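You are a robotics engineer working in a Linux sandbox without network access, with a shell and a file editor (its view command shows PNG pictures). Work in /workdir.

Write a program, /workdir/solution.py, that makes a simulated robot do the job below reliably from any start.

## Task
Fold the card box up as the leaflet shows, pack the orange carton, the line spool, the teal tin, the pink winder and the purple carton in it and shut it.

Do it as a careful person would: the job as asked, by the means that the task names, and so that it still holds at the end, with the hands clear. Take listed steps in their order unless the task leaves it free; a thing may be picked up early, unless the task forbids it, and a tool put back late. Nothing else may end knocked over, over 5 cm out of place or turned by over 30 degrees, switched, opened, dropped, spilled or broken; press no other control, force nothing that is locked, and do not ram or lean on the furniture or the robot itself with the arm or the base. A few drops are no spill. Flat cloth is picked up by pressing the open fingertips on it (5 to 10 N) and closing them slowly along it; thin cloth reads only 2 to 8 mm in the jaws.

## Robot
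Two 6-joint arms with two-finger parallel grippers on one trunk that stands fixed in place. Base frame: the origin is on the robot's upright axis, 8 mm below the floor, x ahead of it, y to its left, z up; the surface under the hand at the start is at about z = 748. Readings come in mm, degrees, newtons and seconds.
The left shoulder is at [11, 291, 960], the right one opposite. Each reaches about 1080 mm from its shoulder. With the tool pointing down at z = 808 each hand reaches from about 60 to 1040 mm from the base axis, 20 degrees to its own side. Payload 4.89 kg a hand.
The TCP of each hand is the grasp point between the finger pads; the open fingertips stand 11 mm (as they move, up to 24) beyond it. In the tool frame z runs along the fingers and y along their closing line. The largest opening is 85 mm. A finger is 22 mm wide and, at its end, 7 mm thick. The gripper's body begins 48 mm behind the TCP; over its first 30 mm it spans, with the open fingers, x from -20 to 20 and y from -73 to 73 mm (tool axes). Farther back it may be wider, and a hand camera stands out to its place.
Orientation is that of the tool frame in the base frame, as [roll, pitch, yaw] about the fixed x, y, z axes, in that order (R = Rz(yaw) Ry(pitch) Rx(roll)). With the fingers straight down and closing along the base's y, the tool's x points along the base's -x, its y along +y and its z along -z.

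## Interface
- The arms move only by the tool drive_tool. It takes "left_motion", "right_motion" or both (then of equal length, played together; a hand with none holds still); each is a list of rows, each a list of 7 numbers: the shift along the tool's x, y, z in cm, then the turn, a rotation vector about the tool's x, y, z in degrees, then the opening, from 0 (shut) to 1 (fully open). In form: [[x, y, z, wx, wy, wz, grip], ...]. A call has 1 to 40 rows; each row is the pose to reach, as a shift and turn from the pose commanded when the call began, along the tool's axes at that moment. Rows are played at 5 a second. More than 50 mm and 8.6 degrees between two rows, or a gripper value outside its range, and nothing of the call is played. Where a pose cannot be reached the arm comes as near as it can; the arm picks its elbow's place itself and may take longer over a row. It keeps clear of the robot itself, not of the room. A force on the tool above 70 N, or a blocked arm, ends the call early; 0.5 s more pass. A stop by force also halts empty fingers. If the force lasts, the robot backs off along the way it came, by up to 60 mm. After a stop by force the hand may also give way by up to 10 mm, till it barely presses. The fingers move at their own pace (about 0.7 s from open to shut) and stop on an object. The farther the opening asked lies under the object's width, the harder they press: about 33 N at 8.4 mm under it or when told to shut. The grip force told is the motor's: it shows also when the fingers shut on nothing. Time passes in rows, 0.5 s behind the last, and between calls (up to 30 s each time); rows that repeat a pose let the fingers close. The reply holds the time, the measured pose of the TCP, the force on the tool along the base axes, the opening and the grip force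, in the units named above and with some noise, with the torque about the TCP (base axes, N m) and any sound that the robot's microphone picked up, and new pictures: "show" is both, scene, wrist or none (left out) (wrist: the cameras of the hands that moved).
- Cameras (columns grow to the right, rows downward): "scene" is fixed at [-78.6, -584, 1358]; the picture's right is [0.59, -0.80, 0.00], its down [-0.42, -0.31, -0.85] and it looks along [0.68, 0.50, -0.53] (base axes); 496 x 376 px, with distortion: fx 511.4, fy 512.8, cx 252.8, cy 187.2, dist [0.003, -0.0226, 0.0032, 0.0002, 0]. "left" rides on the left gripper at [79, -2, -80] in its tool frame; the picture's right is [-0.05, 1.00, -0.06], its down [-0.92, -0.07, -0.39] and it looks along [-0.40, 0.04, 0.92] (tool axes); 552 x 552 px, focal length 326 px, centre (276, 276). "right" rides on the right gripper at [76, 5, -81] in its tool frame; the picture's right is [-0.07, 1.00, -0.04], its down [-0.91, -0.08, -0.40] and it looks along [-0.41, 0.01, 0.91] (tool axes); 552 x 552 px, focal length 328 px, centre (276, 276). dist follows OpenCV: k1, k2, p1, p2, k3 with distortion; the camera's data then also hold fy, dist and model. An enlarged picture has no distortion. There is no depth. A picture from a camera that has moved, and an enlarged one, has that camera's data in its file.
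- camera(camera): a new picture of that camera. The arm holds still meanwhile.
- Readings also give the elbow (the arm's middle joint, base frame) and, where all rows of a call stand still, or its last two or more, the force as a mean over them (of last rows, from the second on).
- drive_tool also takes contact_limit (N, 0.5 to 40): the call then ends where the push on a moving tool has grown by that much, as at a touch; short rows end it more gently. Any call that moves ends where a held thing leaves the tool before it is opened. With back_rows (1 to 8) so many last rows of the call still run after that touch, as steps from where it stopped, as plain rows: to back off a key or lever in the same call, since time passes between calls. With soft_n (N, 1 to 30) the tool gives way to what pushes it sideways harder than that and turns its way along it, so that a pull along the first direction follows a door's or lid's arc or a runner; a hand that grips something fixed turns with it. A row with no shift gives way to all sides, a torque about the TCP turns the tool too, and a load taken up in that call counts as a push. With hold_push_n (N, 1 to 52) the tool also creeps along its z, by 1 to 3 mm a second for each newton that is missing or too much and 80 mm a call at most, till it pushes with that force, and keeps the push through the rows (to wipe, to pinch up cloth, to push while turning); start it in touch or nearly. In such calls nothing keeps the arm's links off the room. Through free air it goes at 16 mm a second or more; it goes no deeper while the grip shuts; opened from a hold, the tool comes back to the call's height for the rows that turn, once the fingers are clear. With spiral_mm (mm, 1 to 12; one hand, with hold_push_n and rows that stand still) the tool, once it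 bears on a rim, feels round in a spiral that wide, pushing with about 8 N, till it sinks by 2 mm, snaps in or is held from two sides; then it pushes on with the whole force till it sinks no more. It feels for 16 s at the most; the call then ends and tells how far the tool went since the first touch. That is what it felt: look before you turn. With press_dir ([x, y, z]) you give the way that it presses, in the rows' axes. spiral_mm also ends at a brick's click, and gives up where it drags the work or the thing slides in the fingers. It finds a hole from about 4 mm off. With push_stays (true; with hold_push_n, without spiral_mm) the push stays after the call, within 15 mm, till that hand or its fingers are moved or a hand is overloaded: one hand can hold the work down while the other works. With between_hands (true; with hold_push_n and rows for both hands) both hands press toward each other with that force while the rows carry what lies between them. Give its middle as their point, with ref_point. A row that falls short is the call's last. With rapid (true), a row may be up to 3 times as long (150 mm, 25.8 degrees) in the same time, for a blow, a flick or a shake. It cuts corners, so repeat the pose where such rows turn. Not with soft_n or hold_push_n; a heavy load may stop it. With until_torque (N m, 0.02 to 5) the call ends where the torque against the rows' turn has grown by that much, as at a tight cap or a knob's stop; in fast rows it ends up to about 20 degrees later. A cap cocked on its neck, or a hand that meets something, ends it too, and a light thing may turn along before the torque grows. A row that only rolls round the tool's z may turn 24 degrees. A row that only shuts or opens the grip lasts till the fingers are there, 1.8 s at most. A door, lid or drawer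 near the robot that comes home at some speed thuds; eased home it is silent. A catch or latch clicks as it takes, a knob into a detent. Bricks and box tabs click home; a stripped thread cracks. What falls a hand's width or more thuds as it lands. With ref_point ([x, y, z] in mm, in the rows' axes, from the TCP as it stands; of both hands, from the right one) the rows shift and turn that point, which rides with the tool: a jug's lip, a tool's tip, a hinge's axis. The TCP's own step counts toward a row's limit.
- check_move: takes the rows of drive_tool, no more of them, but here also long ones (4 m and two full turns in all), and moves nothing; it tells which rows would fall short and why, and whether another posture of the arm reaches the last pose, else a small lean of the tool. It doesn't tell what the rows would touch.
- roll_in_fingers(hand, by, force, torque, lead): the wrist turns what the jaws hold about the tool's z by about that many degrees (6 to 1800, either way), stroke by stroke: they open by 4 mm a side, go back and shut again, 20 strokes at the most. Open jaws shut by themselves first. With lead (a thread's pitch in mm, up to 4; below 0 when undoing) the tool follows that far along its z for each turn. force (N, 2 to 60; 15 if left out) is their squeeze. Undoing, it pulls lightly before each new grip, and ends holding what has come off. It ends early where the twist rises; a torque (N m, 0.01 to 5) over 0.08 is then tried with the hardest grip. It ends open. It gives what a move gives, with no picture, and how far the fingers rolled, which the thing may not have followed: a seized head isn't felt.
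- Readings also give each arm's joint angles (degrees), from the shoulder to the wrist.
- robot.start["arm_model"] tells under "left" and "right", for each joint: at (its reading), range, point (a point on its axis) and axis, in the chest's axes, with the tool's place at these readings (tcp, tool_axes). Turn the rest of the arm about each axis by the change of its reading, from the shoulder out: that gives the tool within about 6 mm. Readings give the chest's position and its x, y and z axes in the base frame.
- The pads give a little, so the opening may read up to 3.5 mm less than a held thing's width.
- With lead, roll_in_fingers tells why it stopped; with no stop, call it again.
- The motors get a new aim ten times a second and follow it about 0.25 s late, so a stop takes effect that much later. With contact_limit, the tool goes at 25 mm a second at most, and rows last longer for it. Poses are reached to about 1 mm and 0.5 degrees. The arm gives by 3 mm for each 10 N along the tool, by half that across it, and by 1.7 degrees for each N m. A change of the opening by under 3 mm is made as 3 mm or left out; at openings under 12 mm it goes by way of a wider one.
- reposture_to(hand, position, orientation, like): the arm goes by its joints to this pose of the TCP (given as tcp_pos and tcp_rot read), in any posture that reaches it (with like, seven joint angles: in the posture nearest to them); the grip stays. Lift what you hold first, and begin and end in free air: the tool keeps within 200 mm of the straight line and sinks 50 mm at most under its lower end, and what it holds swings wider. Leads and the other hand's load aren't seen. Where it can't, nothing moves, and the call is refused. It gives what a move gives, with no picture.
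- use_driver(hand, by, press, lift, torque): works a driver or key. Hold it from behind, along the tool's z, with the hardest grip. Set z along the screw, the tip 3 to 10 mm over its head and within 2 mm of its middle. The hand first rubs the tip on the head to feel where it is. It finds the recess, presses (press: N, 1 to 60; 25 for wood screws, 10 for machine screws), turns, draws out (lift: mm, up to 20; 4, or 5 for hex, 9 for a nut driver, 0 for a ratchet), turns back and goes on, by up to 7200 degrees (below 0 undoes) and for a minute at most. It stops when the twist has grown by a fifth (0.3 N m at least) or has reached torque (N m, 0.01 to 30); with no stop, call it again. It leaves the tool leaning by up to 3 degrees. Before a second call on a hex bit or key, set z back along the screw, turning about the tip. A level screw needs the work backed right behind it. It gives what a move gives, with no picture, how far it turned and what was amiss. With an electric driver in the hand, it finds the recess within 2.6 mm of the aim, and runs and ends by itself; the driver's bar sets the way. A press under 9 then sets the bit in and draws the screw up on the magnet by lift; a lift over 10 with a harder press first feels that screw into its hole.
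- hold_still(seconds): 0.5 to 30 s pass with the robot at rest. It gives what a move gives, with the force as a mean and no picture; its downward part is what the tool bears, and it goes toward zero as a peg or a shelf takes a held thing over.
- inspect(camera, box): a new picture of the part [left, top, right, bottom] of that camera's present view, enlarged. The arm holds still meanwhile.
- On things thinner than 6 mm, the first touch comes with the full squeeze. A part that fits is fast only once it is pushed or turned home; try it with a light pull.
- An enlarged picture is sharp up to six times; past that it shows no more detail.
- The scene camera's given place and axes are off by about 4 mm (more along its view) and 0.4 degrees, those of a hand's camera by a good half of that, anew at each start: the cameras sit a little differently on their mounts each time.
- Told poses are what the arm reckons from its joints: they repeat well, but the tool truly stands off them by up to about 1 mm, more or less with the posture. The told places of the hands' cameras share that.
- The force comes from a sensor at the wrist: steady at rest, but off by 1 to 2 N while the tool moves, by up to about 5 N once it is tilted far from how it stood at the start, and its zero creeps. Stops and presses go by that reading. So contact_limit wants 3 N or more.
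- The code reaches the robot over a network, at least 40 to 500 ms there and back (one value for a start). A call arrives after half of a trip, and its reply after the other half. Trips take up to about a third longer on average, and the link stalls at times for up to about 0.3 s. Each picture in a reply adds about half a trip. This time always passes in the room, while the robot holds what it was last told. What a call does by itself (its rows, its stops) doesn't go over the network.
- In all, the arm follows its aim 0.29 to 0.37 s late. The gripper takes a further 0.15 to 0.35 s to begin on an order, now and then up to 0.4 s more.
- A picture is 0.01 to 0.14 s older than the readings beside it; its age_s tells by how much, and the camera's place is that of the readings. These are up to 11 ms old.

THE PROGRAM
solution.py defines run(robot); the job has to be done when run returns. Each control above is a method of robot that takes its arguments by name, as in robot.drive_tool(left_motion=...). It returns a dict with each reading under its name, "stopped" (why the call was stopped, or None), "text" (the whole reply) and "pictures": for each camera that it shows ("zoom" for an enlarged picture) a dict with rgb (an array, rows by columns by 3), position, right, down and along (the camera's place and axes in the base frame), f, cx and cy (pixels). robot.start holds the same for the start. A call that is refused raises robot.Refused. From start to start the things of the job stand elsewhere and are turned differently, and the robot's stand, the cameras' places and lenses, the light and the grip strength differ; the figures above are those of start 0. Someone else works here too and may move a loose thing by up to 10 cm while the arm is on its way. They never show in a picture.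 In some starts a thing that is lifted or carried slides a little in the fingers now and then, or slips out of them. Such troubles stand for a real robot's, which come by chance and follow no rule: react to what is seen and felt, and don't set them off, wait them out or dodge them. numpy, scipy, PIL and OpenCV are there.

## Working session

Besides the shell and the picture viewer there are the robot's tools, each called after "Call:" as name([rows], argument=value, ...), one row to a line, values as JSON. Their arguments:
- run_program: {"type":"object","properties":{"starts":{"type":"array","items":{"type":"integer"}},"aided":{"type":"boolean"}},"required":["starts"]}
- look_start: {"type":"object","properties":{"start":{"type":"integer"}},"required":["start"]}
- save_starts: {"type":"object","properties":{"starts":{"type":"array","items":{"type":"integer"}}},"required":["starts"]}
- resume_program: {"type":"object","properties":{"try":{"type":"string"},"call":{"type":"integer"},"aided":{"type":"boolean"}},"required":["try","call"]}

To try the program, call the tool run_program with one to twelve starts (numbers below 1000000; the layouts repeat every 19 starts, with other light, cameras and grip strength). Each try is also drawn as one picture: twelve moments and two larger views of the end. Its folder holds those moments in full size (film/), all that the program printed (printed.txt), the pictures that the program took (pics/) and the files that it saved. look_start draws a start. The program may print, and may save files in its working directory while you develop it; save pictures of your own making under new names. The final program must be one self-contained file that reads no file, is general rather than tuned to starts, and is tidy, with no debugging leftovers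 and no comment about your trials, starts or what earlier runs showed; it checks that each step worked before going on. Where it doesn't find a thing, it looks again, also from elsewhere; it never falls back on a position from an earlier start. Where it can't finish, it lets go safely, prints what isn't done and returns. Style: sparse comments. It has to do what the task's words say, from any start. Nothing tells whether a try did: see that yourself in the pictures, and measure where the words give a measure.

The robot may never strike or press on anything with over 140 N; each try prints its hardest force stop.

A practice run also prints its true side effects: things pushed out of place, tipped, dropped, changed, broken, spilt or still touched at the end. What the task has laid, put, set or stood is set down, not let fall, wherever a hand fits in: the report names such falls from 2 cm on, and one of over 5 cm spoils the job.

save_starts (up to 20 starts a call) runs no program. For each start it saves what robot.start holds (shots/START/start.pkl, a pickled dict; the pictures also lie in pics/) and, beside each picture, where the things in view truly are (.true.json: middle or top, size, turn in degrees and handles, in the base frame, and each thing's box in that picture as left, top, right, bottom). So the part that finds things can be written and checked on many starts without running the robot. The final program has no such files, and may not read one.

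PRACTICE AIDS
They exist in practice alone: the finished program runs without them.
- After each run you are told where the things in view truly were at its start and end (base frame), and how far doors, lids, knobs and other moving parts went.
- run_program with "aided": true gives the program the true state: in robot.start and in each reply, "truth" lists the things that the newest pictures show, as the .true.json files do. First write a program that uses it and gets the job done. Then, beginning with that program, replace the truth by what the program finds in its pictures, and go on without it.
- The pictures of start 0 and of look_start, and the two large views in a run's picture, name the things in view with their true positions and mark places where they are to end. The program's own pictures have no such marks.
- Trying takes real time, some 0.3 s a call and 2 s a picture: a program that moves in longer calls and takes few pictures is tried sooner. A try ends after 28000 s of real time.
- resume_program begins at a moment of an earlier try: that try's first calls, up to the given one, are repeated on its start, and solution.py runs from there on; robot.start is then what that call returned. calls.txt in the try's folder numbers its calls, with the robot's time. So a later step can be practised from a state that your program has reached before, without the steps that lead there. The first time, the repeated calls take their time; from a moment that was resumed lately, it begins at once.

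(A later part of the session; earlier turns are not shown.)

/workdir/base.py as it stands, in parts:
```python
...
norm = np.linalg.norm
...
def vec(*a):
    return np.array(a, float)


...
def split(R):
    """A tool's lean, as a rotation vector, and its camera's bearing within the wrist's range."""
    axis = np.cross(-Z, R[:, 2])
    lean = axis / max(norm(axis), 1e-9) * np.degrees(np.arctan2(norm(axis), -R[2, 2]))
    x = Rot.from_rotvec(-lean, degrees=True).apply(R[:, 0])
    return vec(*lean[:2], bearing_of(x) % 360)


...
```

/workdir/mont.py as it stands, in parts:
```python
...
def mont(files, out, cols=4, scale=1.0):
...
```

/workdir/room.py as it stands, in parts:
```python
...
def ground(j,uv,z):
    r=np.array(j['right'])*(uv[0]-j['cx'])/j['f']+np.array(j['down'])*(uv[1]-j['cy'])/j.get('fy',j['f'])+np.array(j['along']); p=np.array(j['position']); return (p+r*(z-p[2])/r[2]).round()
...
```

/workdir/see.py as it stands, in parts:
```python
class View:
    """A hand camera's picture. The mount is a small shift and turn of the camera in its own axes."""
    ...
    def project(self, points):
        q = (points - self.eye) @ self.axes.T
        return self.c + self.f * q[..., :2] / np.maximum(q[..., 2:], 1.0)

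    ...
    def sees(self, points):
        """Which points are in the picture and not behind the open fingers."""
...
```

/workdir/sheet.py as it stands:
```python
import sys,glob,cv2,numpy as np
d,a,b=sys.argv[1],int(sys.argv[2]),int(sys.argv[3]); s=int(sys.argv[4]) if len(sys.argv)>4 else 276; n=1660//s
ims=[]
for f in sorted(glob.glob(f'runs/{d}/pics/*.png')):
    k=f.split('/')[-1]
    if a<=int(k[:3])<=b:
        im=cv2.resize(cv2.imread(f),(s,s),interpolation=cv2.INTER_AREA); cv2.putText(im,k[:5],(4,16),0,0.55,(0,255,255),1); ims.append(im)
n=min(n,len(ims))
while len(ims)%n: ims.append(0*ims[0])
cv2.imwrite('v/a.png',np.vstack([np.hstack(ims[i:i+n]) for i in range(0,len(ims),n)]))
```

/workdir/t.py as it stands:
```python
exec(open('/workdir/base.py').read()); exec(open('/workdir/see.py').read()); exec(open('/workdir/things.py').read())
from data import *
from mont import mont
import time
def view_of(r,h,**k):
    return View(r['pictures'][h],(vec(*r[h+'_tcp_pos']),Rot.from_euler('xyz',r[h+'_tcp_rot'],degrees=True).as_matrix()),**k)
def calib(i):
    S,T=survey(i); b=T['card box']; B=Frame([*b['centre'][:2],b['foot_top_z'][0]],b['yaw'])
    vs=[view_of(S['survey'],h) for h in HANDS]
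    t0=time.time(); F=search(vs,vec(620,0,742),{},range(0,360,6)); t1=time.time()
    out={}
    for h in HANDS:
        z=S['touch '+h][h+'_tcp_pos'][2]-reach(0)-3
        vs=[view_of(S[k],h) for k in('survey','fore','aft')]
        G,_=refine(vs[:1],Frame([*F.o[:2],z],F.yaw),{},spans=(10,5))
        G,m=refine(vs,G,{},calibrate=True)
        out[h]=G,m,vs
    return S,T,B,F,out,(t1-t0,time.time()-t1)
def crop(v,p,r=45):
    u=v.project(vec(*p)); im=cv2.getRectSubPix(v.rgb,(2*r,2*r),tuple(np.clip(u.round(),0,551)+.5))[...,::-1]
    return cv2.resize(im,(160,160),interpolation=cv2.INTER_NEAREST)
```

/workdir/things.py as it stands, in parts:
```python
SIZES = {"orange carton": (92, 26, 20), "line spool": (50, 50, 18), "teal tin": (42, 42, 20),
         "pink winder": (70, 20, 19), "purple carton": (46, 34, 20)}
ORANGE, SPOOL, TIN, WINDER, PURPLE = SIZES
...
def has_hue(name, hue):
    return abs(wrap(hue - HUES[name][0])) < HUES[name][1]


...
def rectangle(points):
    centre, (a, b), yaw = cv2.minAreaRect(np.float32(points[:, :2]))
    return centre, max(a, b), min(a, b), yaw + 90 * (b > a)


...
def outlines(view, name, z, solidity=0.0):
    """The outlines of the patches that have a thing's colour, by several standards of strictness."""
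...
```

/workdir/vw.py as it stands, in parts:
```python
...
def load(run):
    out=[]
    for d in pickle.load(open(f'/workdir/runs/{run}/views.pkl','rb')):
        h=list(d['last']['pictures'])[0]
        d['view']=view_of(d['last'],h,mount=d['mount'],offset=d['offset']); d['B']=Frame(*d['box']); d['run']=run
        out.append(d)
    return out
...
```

View /workdir/v/a.png

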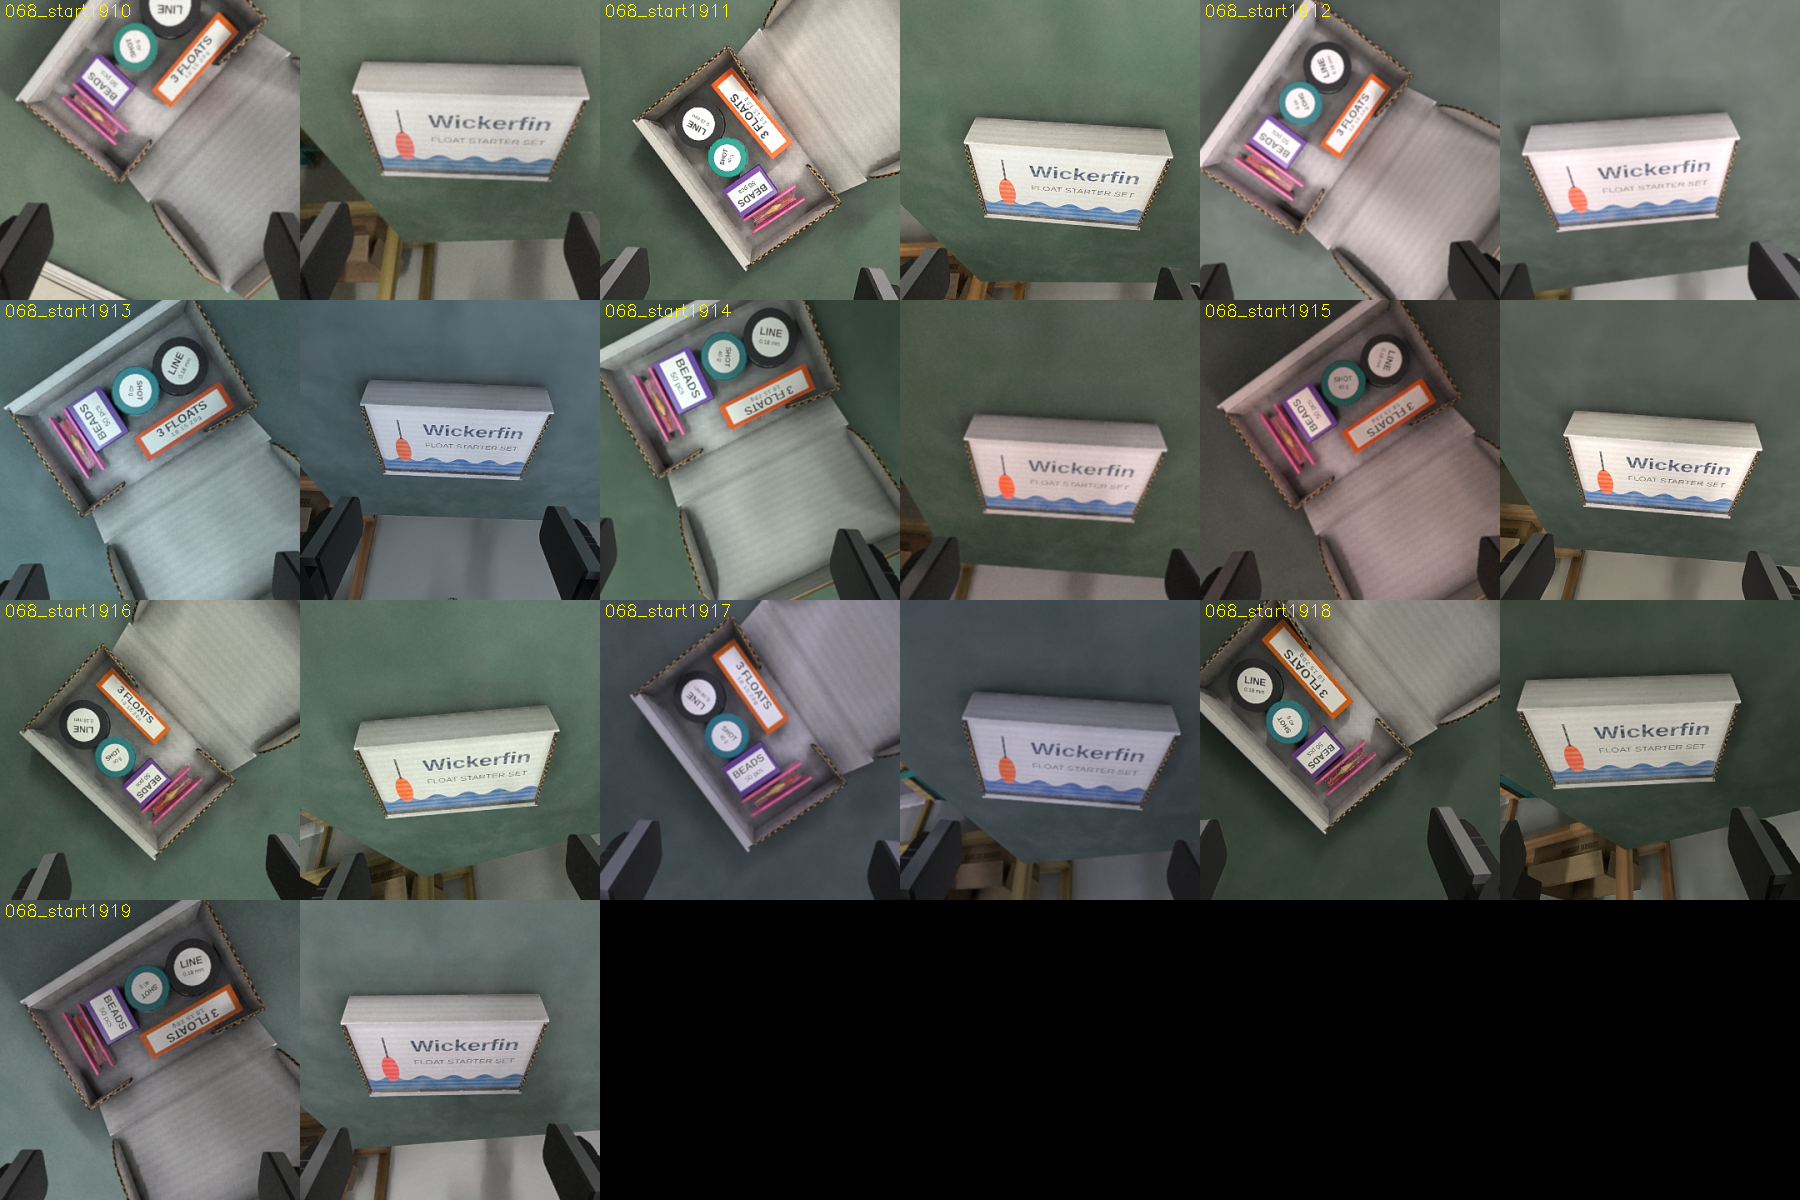

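```bash
cd /workdir && python3 - <<'E'
import glob,json,collections
D=collections.defaultdict(set)
for k in range(60):
    for f in glob.glob(f'shots/{k}/pics/*.true.json'):
        T=json.load(open(f)); T=T if isinstance(T,list) else T['things']
        for t in T:
            if 'leaflet' in t['name']: D[k%19].add((*map(round,t['centre'][:2]),round(t['yaw'])))
print({k:sorted(v) for k,v in sorted(D.items())})
print([t for t in T if 'leaflet' in t['name']])
E
awk '{printf "%s:%.1f%s ", $1, $2-p, $4=="drive_tool"?"":"H"; p=$2}' runs/068_start1917/calls.txt | cut -c1-1900; echo; ls runs/068_start1917/pics | grep png | tr '\n' ' ' | sed 's/.png//g; s/eft//g; s/ight//g'; python3 sheet.py 068_start1917 0 230 200
```

```text
{6: [(840, -18, -85)], 18: [(922, 218, -82)]}
[]
1:3.8 2:2.9 3:3.1 4:5.4 5:3.8 6:3.4 7:4.3 8:3.2 9:3.2 10:4.4 11:6.0 12:2.9 13:1.6 14:2.4 15:2.2 16:1.4 17:1.6 18:1.0 19:3.8 20:1.6 21:1.8 22:4.6 23:2.4 24:2.7 25:2.0 26:2.7 27:3.8 28:2.0 29:2.1 30:3.9 31:2.1 32:2.4 33:1.6 34:1.4 35:2.0 36:1.0 37:3.9 38:1.6 39:1.8 40:2.4 41:4.0 42:4.2 43:2.8 44:2.5 45:2.6 46:3.4 47:1.4 48:2.6 49:3.4 50:1.4 51:5.8 52:8.6H 53:2.5 54:2.4 55:2.8 56:5.0 57:4.2 58:3.2 59:2.6 60:2.4 61:1.8 62:2.0 63:1.4 64:2.8 65:3.2 66:2.6 67:2.4 68:2.7 69:3.2 70:1.3 71:2.6 72:3.4 73:1.4 74:5.8 75:8.6H 76:2.6 77:2.4 78:2.6 79:2.6 80:4.0 81:2.4 82:2.6 83:3.4 84:1.4 85:6.4 86:2.4 87:2.2 88:1.4 89:6.4 90:2.4 91:1.5 92:1.9 93:1.5 94:2.4 95:2.6 96:5.6 97:4.8 98:2.4 99:2.7 100:3.3 101:1.4 102:6.4 103:2.4 104:2.2 105:1.4 106:6.4 107:2.6 108:1.5 109:1.8 110:1.6 111:2.4 112:2.6 113:3.6 114:3.0 115:2.8 116:2.2 117:3.4 118:2.0 119:1.4 120:4.8 121:3.4 122:2.4 123:2.7 124:3.2 125:1.4 126:2.4 127:3.0 128:1.4 129:1.6 130:5.4 131:2.2 132:2.0 133:2.4 134:3.0 135:5.3 136:4.6 137:3.0 138:2.2 139:2.7 140:5.0 141:1.6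 142:1.9 143:2.2 144:3.6 145:2.4 146:2.4 147:2.0 148:1.6 149:1.6 150:1.8 151:3.8 152:3.2 153:2.4 154:4.4 155:4.6 156:3.2 157:4.4 158:4.2 159:2.9 160:2.8 161:2.2 162:4.2 163:2.0 164:1.4 165:2.0 166:4.4 167:2.2 168:1.2 169:2.7 170:5.7 171:2.8 172:2.4 173:5.0 174:2.5 175:2.6 176:1.4 177:2.4 178:3.6 179:5.1 180:3.3 181:5.0 182:6.2 183:3.4 184:3.4 185:1.2 186:2.7 187:3.9 188:1.5 189:2.6 190:3.3 191:1.4 192:5.9 193:3.6H 194:2.6 195:2.4 196:3.6 197:2.7 198:4.1 199:5.0 200:5.6 201:3.5 202:1.1 203:2.8 204:4.5 205:1.4 206:2.6 207:3.4 208:1.4 209:5.6 210:3.6H 211:2.6 212:2.4 213:4.3 214:2.7 215:3.1 216:5.0 217:3.7 218:3.4 219:3.8 220:2.7 221:2.8 222:4.4 223:3.1 224:1.9 225:1.4 226:2.2 227:3.4 228:6.9 229:2.8 230:2.4 231:5.0 232:2.1 233:1.4 234:2.5 235:4.4 236:2.4 237:2.0 238:2.4 239:1.6 240:1.4 241:3.0 242:1.2 243:3.7 244:1.6 245:1.8 246:2.8 247:3.6 248:2.8 249:2.3 250:2.4 251:

000_l 000_r 000_scene 001_l 001_r 002_l 002_r 004_l 004_r 005_l 005_r 016_r 018_r 033_l 034_l 036_l 037_l 038_l 040_l 041_l 042_l 057_r 077_r 087_l 106_l 126_r 146_l 154_l 171_r 192_r 196_r 205_l 223_r 243_r 261_r 262_r 273_r 281_r 283_l 288_l 294_l 296_r 301_r 306_r 307_r 313_r 318_r 323_r 325_l 331_l 336_l 338_r 343_r 349_r 357_l 379_l 
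```

View /workdir/v/a.png

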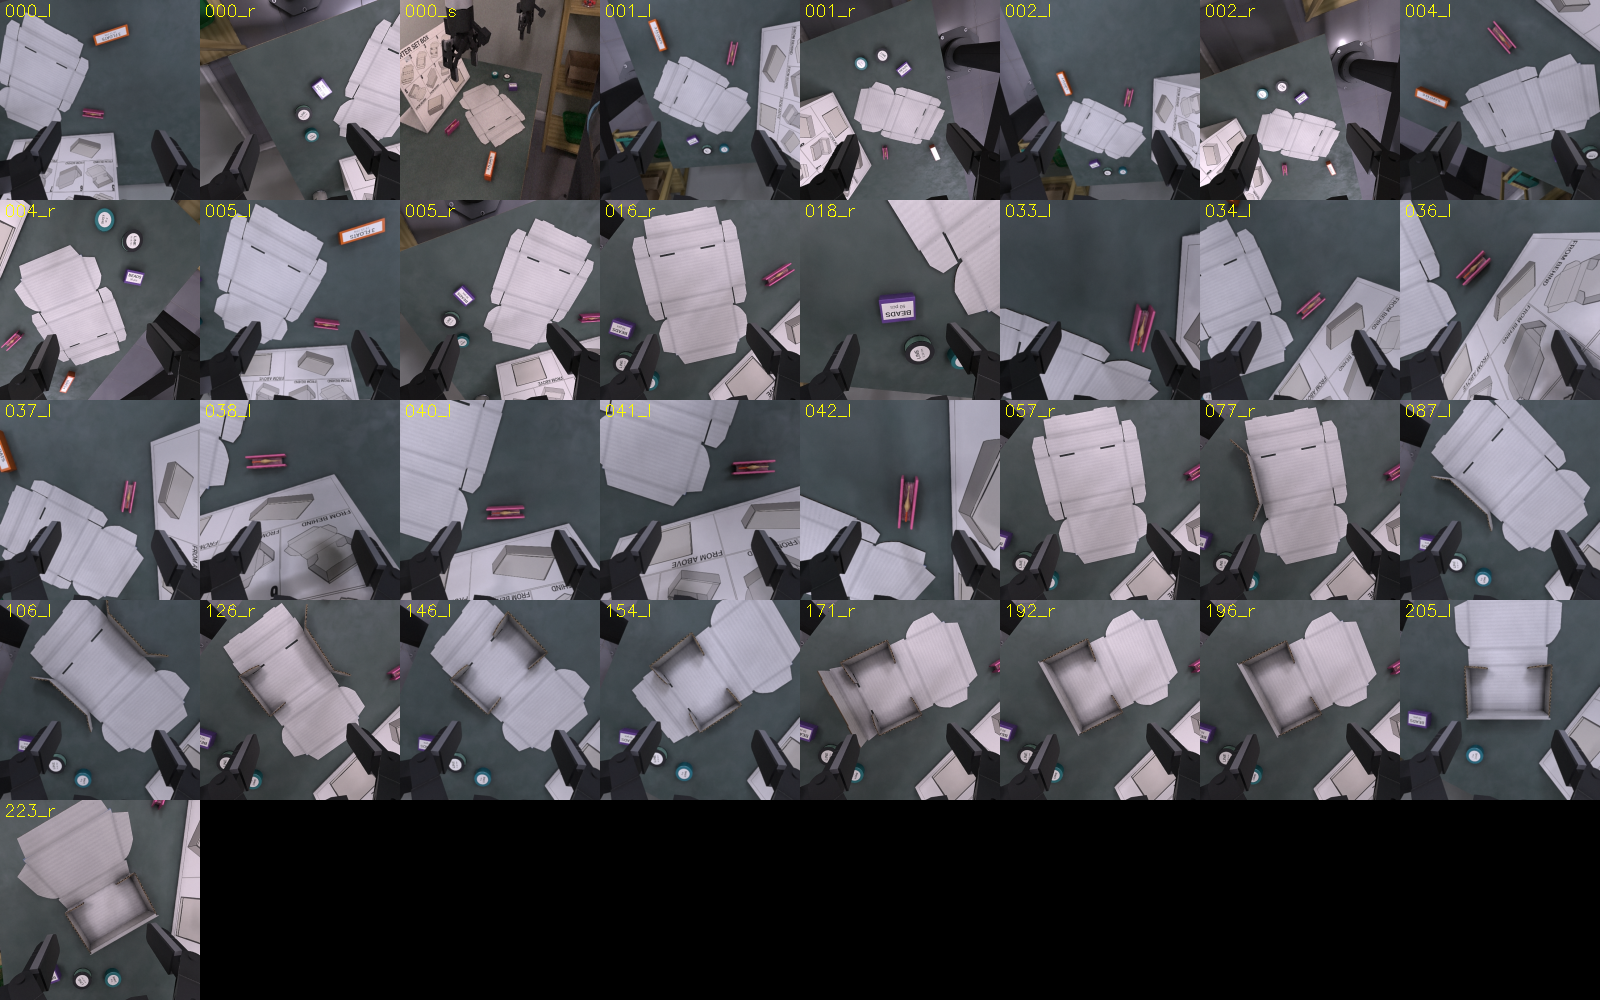

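```bash
cd /workdir && cat > pv.py <<'E'
from t import *
import json
def picview(f):
    j=json.load(open(f[:-3]+'json')); j['rgb']=cv2.imread(f)[...,::-1].copy()
    A=np.array([j[k] for k in('right','down','along')]); M=np.array([[-0.05,1,-0.05],[-.915,-.07,-.395],[-.405,.02,.915]])
    R=Rot.from_matrix(A.T@M).as_matrix()
    return View(j,(vec(*j['position'])-R@vec(78,0,-80),R))
def why(v,name,z):
    length,width,height=SIZES[name]
    for hull in outlines(v,name,z):
        top,bottom=v.ground(hull,z+height),v.ground(hull,z)
        area,foot=cv2.intersectConvexConvex(np.float32(top[:,:2]),np.float32(bottom[:,:2]))
        if area>100:
            c,a,b,yaw=rectangle(foot[:,0]); print(np.round(c),'a %.1f b %.1f fill %.2f'%(a,b,area/a/b),v.sees(top).all(),'doubt %.2f'%norm([(a/length-1)/.25,(b-width*a/length)/7,(1-area/(a*b))/.3]))
        else: print('small',hull.mean(0).round(),round(area))
if __name__=='__main__':
    ims=[]
    for k in ('033','042'):
        v=picview(f'runs/068_start1917/pics/{k}_left.png'); print(k,v.eye); why(v,WINDER,747.5)
        hue,sat,val=cv2.split(cv2.cvtColor(np.float32(v.rgb),cv2.COLOR_RGB2HSV)); m=has_hue(WINDER,hue)&(sat>.22)&(sat*val>18)
        u=v.project(vec(698,383,758)).astype(int); sl=np.s_[u[1]-100:u[1]+100,u[0]-100:u[0]+100]
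        ims+=[cv2.resize(v.rgb[sl][...,::-1],(300,300)),cv2.resize(np.uint8(np.dstack([m[sl]]*3)*255),(300,300))]
    mont(ims,'v/a.png',4,1)
E
python3 pv.py
```

```text
033 [699.7 460.1 917.3]
[752. 339.] a 74.8 b 22.6 fill 0.99 False doubt 0.33
[752. 339.] a 74.1 b 22.4 fill 0.99 False doubt 0.29
[752. 339.] a 72.1 b 20.5 fill 0.99 False doubt 0.12
042 [751.1 418.2 918. ]
[751. 339.] a 74.6 b 23.1 fill 0.99 True doubt 0.36
[751. 339.] a 74.3 b 23.1 fill 0.98 True doubt 0.37
[751. 340.] a 72.3 b 21.8 fill 0.98 True doubt 0.22
```

View /workdir/v/a.png

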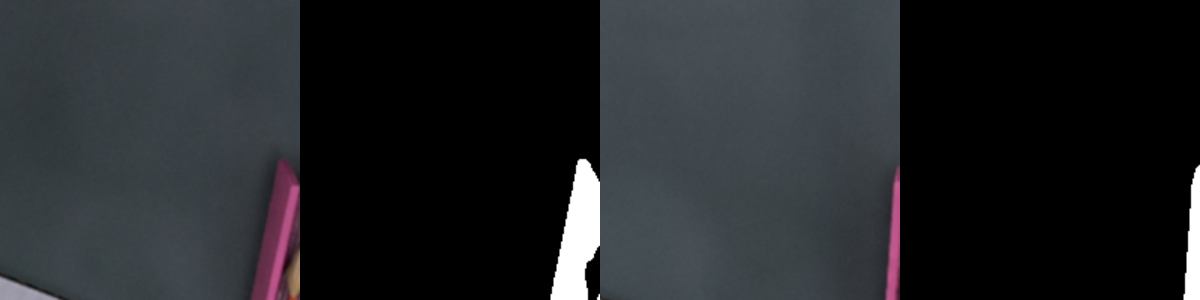

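```bash
cd /workdir && md5sum solution.py old/v68/solution.py && wc -l base.py see.py things.py job.py dev.py solution.py && cat mk && grep -n "def " job.py
```

```text
4e1cebde039e5b6cdb3fc8772e93c3a0  solution.py
4e1cebde039e5b6cdb3fc8772e93c3a0  old/v68/solution.py
   207 base.py
   223 see.py
   233 things.py
   826 job.py
   119 dev.py
  1489 solution.py
  3097 total
#!/usr/bin/env python3
"""mk [final] [RUN:STEP] [python statements...]"""
import sys,os,pickle,base64,zlib,py_compile
os.chdir('/workdir')
src="".join(open(f).read() for f in ('base.py','see.py','things.py','job.py'))
if sys.argv[1:]!=['final']:
    src+=open('dev.py').read()
    for a in sys.argv[1:]:
        if a[0].isdigit():
            r,k=a.split(':'); raw=open(f'runs/{r}/state{k}.pkl','rb').read()
            src+="STATE.append(%r)\n"%base64.b64encode(zlib.compress(raw)); print('resume',r,'call',pickle.loads(raw)[1])
        else: src+=a+"\n"
open('solution.py','w').write(src); py_compile.compile('solution.py',doraise=True)
6:    def __init__(self, robot):
17:    def rest(self, *hands, aside=280, height=170):
23:    def overview(self, ahead, aside, height, camera):
30:    def look_down(self, h, point, height, shifts=((0, 0),)):
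40:    def inside(self, thing):
43:    def note(self, views):
53:    def find_blank(self):
81:    def feel_floor(self, h):
88:    def fit_box(self, view, frame):
103:    def locate(self, h):
120:    def lay_down(self, h):
128:    def pinch(self, h, point, R):
135:    def let_go(self, h):
140:    def turn_box(self, h, yaw):
168:    def lane(self, points):
174:    def clear_space(self):
182:    def set_aside(self, name):
189:    def free_spot(self, thing, h, margin):
198:    def glances(self, h, place):
204:    def nearer_hand(self, point):
207:    def seek(self, name):
229:    def recover(self, name):
245:    def where(self, name):
248:    def lay_flat(self, thing):
263:    def others(self, thing):
266:    def detour(self, start, end):
274:    def plan_grip(self, thing):
289:    def room_at(self, points, thing, inside):
299:    def hover(self, thing):
305:    def approach(self, name):
322:    def grasp(self, thing, grip):
335:    def carry(self, grip, *spots, **options):
341:    def set_down(self, grip, thing):
352:    def retreat(self):
369:    def attempt(self, step, *args):
383:    def __init__(self, box, point, bearing, depth):
387:    def at(self, r, z, lean=0):
392:    def rub(self, angle, push, drag):
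398:    def face(self, angle, r, lean):
402:    def scoop(self, angle, r, lean, under):
411:    def hold(self, h, spot, camera, lean=20, width=30):
416:    def press(self, h, spot, camera, lean=20, width=30):
422:    def hold_lid(self, h):
432:    def prise(self, h, panel, angle, push, drag):
450:    def overfold(self, h, panel, seconds, lean):
459:    def hands_at(self, s):
468:    def square_up(self, h):
471:    def raise_side(self):
488:    def turn_ears(self, s):
493:            def bear(angle, z=6):
509:    def right_side(self, h, s):
515:    def raise_front(self):
533:    def tuck_front(self):
539:        def top(a, b):
550:        def tuck(a, r, deeper=0.0):
564:    def roll_front(self):
577:    def raise_back(self):
579:        def grip(angle):
596:    def fold_wing(self, h):
607:    def fold_flap(self):
609:        def grip(back, slope):
628:    def measure(self, h, meant):
636:    def breadth(self, name):
639:    def span(self, name):
646:    def slot(self, thing):
659:    def berth(self, thing, across):
674:    def nudge(self, h, name, way, to):
688:    def make_room(self, h):
701:    def pack(self, name):
717:    def put_in(self, name):
736:    def shut(self):
758:    def tuck_lid(self):
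763:        def push(wall, lid, r, under=0):
767:        def guide(y, z):
770:        def flap(lid, fold):
799:    def steps(self):
816:def run(robot):
```

```bash
cd /workdir && cat base.py
```

```text
"""Folds the card box, packs five things in it and shuts it. Lengths are in mm, angles in degrees."""
from collections import namedtuple
from itertools import product

import cv2
import numpy as np
from scipy.optimize import least_squares
from scipy.spatial.transform import Rotation as Rot

LEFT, RIGHT = HANDS = ("left", "right")
SIGN = {LEFT: 1, RIGHT: -1}
OTHER = {LEFT: RIGHT, RIGHT: LEFT}
BASES = {h: np.array([60.0, 420 * s, 960]) for h, s in SIGN.items()}
DOWN = np.diag([-1.0, 1.0, -1.0])
X, Y, Z = np.eye(3)
norm = np.linalg.norm


class Missed(Exception):
    """A step did not come out as meant."""


def expect(condition, complaint):
    if not condition:
        raise Missed(complaint)


def vec(*a):
    return np.array(a, float)


def rot(axis, deg):
    return Rot.from_rotvec(vec(*axis) * deg, degrees=True).as_matrix()


def rz(deg):
    return rot(Z, deg)


def sin(deg):
    return np.sin(np.radians(deg))


def cos(deg):
    return np.cos(np.radians(deg))


def wrap(deg, period=360):
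    return (deg + period / 2) % period - period / 2


def bearing_of(v):
    return np.degrees(np.arctan2(v[1], v[0]))


def reach(width):
    """How far the fingertips stand beyond the TCP at this opening."""
    return np.sqrt(57.2 ** 2 - (max(width, 0.0) / 2 - 5.2) ** 2) - 33.0


def tip(p, R, width=0.0):
    """The pose that puts the point between the fingertips at p."""
    return vec(*p) - R[:, 2] * reach(width), R, width


def tool(camera, lean=0.0):
    """Fingers down with the camera at a bearing, the wrist then leant toward the camera's side."""
    return rot([-sin(camera), cos(camera), 0], lean) @ rz(camera - 180) @ DOWN


def split(R):
    """A tool's lean, as a rotation vector, and its camera's bearing within the wrist's range."""
    axis = np.cross(-Z, R[:, 2])
    lean = axis / max(norm(axis), 1e-9) * np.degrees(np.arctan2(norm(axis), -R[2, 2]))
    x = Rot.from_rotvec(-lean, degrees=True).apply(R[:, 0])
    return vec(*lean[:2], bearing_of(x) % 360)


def blend(a, b, t):
    u, v, bearing = split(a[1]) * (1 - t) + split(b[1]) * t
    return a[0] + (b[0] - a[0]) * t, rot([u, v, 0], 1) @ tool(bearing), b[2]


def stretch(hand, pose):
    """The span that the upper arm and the forearm have to bridge."""
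    p, R, _ = pose
    s = SIGN[hand]
    wrist = p - 242 * R[:, 2] - BASES[hand]
    heading = bearing_of(wrist) + s * np.degrees(np.arcsin(min(1, 134 / norm(wrist[:2]))))
    across = vec(-sin(heading), cos(heading), 0)
    link = np.cross(R[:, 2], across)
    return norm(wrist + s * 134 * across - 100 * link / norm(link))


def reaches(hand, pose):
    return stretch(hand, pose) < 790 and abs(split(pose[1])[2] - 180 + 18 * SIGN[hand]) <= 128


def drawn_in(hand, pose):
    """The pose, brought as much nearer to the arm's base as it takes to reach it."""
    p, R, width = pose
    inward = (BASES[hand] - p) * (1, 1, 0)
    return next((p + t * inward, R, width) for t in np.arange(0, 0.7, 0.005)
                if stretch(hand, (p + t * inward, R, width)) < 790 or t > 0.6)


class Frame:
    def __init__(self, origin, yaw):
        self.o, self.yaw, self.R = vec(*origin), yaw, rz(yaw)

    def point(self, p):
        return self.o + np.asarray(p, float) @ self.R.T

    def local(self, p):
        return (np.asarray(p, float) - self.o) @ self.R

    def tip(self, p, R, width=0.0):
        return tip(self.point(p), self.R @ R, width)


class Arms:
    """Drives the hands through poses: TCP, tool axes and opening."""

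    def __init__(self, robot):
        self.robot, self.last = robot, robot.start
        self.table, self.headroom, self.clicked = 742.0, 170, False
        self.offset = {h: np.zeros(3) for h in HANDS}
        self.mount = {h: np.zeros(6) for h in HANDS}
        self.cmd = {h: (*self.pose(h), self.width(h)) for h in HANDS}

    def pose(self, h):
        R = Rot.from_euler("xyz", self.last[h + "_tcp_rot"], degrees=True).as_matrix()
        return vec(*self.last[h + "_tcp_pos"]) - self.offset[h], R

    def width(self, h):
        return self.last[h + "_gripper_width"]

    def force(self, h):
        return vec(*self.last[h + "_contact_force"])

    def fingertip(self, h):
        p, R = self.pose(h)
        return p + R[:, 2] * reach(self.width(h))

    def sync(self, hands):
        for h in hands:
            self.cmd[h] = (*self.pose(h), self.cmd[h][2])

    def drive(self, paths, step=45.0, wait=0, exact=True, **options):
        """Play the hands' paths together; tell whether a touch that was asked for ended them."""
        paths = {h: [self.cmd[h], *path, *path[-1:] * wait] for h, path in paths.items()}
        marks = list(zip(*paths.values()))
        rows = []
        for before, after in zip(marks, marks[1:]):
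            legs = list(zip(before, after))
            count = int(max(max(norm(b[0] - a[0]) / step, norm(split(b[1]) - split(a[1])) / 8) for a, b in legs)) + 1
            rows += [[blend(a, b, (k + 1) / count) for a, b in legs] for k in range(count)]
        for first in range(0, len(rows), 40):
            poses = dict(zip(paths, zip(*rows[first:first + 40])))
            motions = {h + "_motion": [self.row(h, *pose) for pose in poses[h]] for h in paths}
            self.last = self.robot.drive_tool(**motions, **options)
            self.cmd.update({h: poses[h][-1] for h in paths})
            self.clicked |= "click" in self.last["text"]
            if self.last["stopped"]:
                self.sync(HANDS)
                expect("as was asked" in self.last["stopped"], self.last["stopped"])
                return True
            if "out of reach" in self.last["text"]:
                self.sync(paths)
                expect(not exact, "a pose is out of reach")
                break
        return False

    def row(self, h, p, R, width):
        p0, R0, _ = self.cmd[h]
        turn = Rot.from_matrix(R0.T @ R).as_rotvec(degrees=True)
        return np.r_[(p - p0) @ R0 / 10, turn, np.clip(width / 85, 0, 1)].tolist()

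    def move(self, h, *poses, **options):
        return self.drive({h: poses}, **options)

    def lower(self, h, pose):
        """Go where nothing should be in the way."""
        expect(not self.move(h, pose, step=5, contact_limit=9), "the fingers met something")

    def travel(self, goals, **options):
        """Bring empty hands to poses in free air, passing over the box."""
        def high(h, p, R, width):
            return drawn_in(h, (vec(*p[:2], max(p[2], self.table + self.headroom)), R, width))

        self.drive({h: [high(h, *self.cmd[h]), high(h, *goal), goal] for h, goal in goals.items()}, wait=1, **options)
        self.sync(goals)

    def look(self, goals):
        """Views from these poses, or from as near them as the arms reach."""
        self.travel({h: drawn_in(h, goal) for h, goal in goals.items()}, exact=False, show="wrist")
        return [self.view(h) for h in goals]

    def view(self, h):
        return View(self.last["pictures"][h], self.pose(h), self.mount[h], self.offset[h])

    def release(self, h, by=60):
        p, R, width = self.cmd[h]
        self.move(h, (p + by * Z, R, width + 25), step=8)

    def pause(self, seconds):
        self.last = self.robot.hold_still(seconds=seconds)
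```

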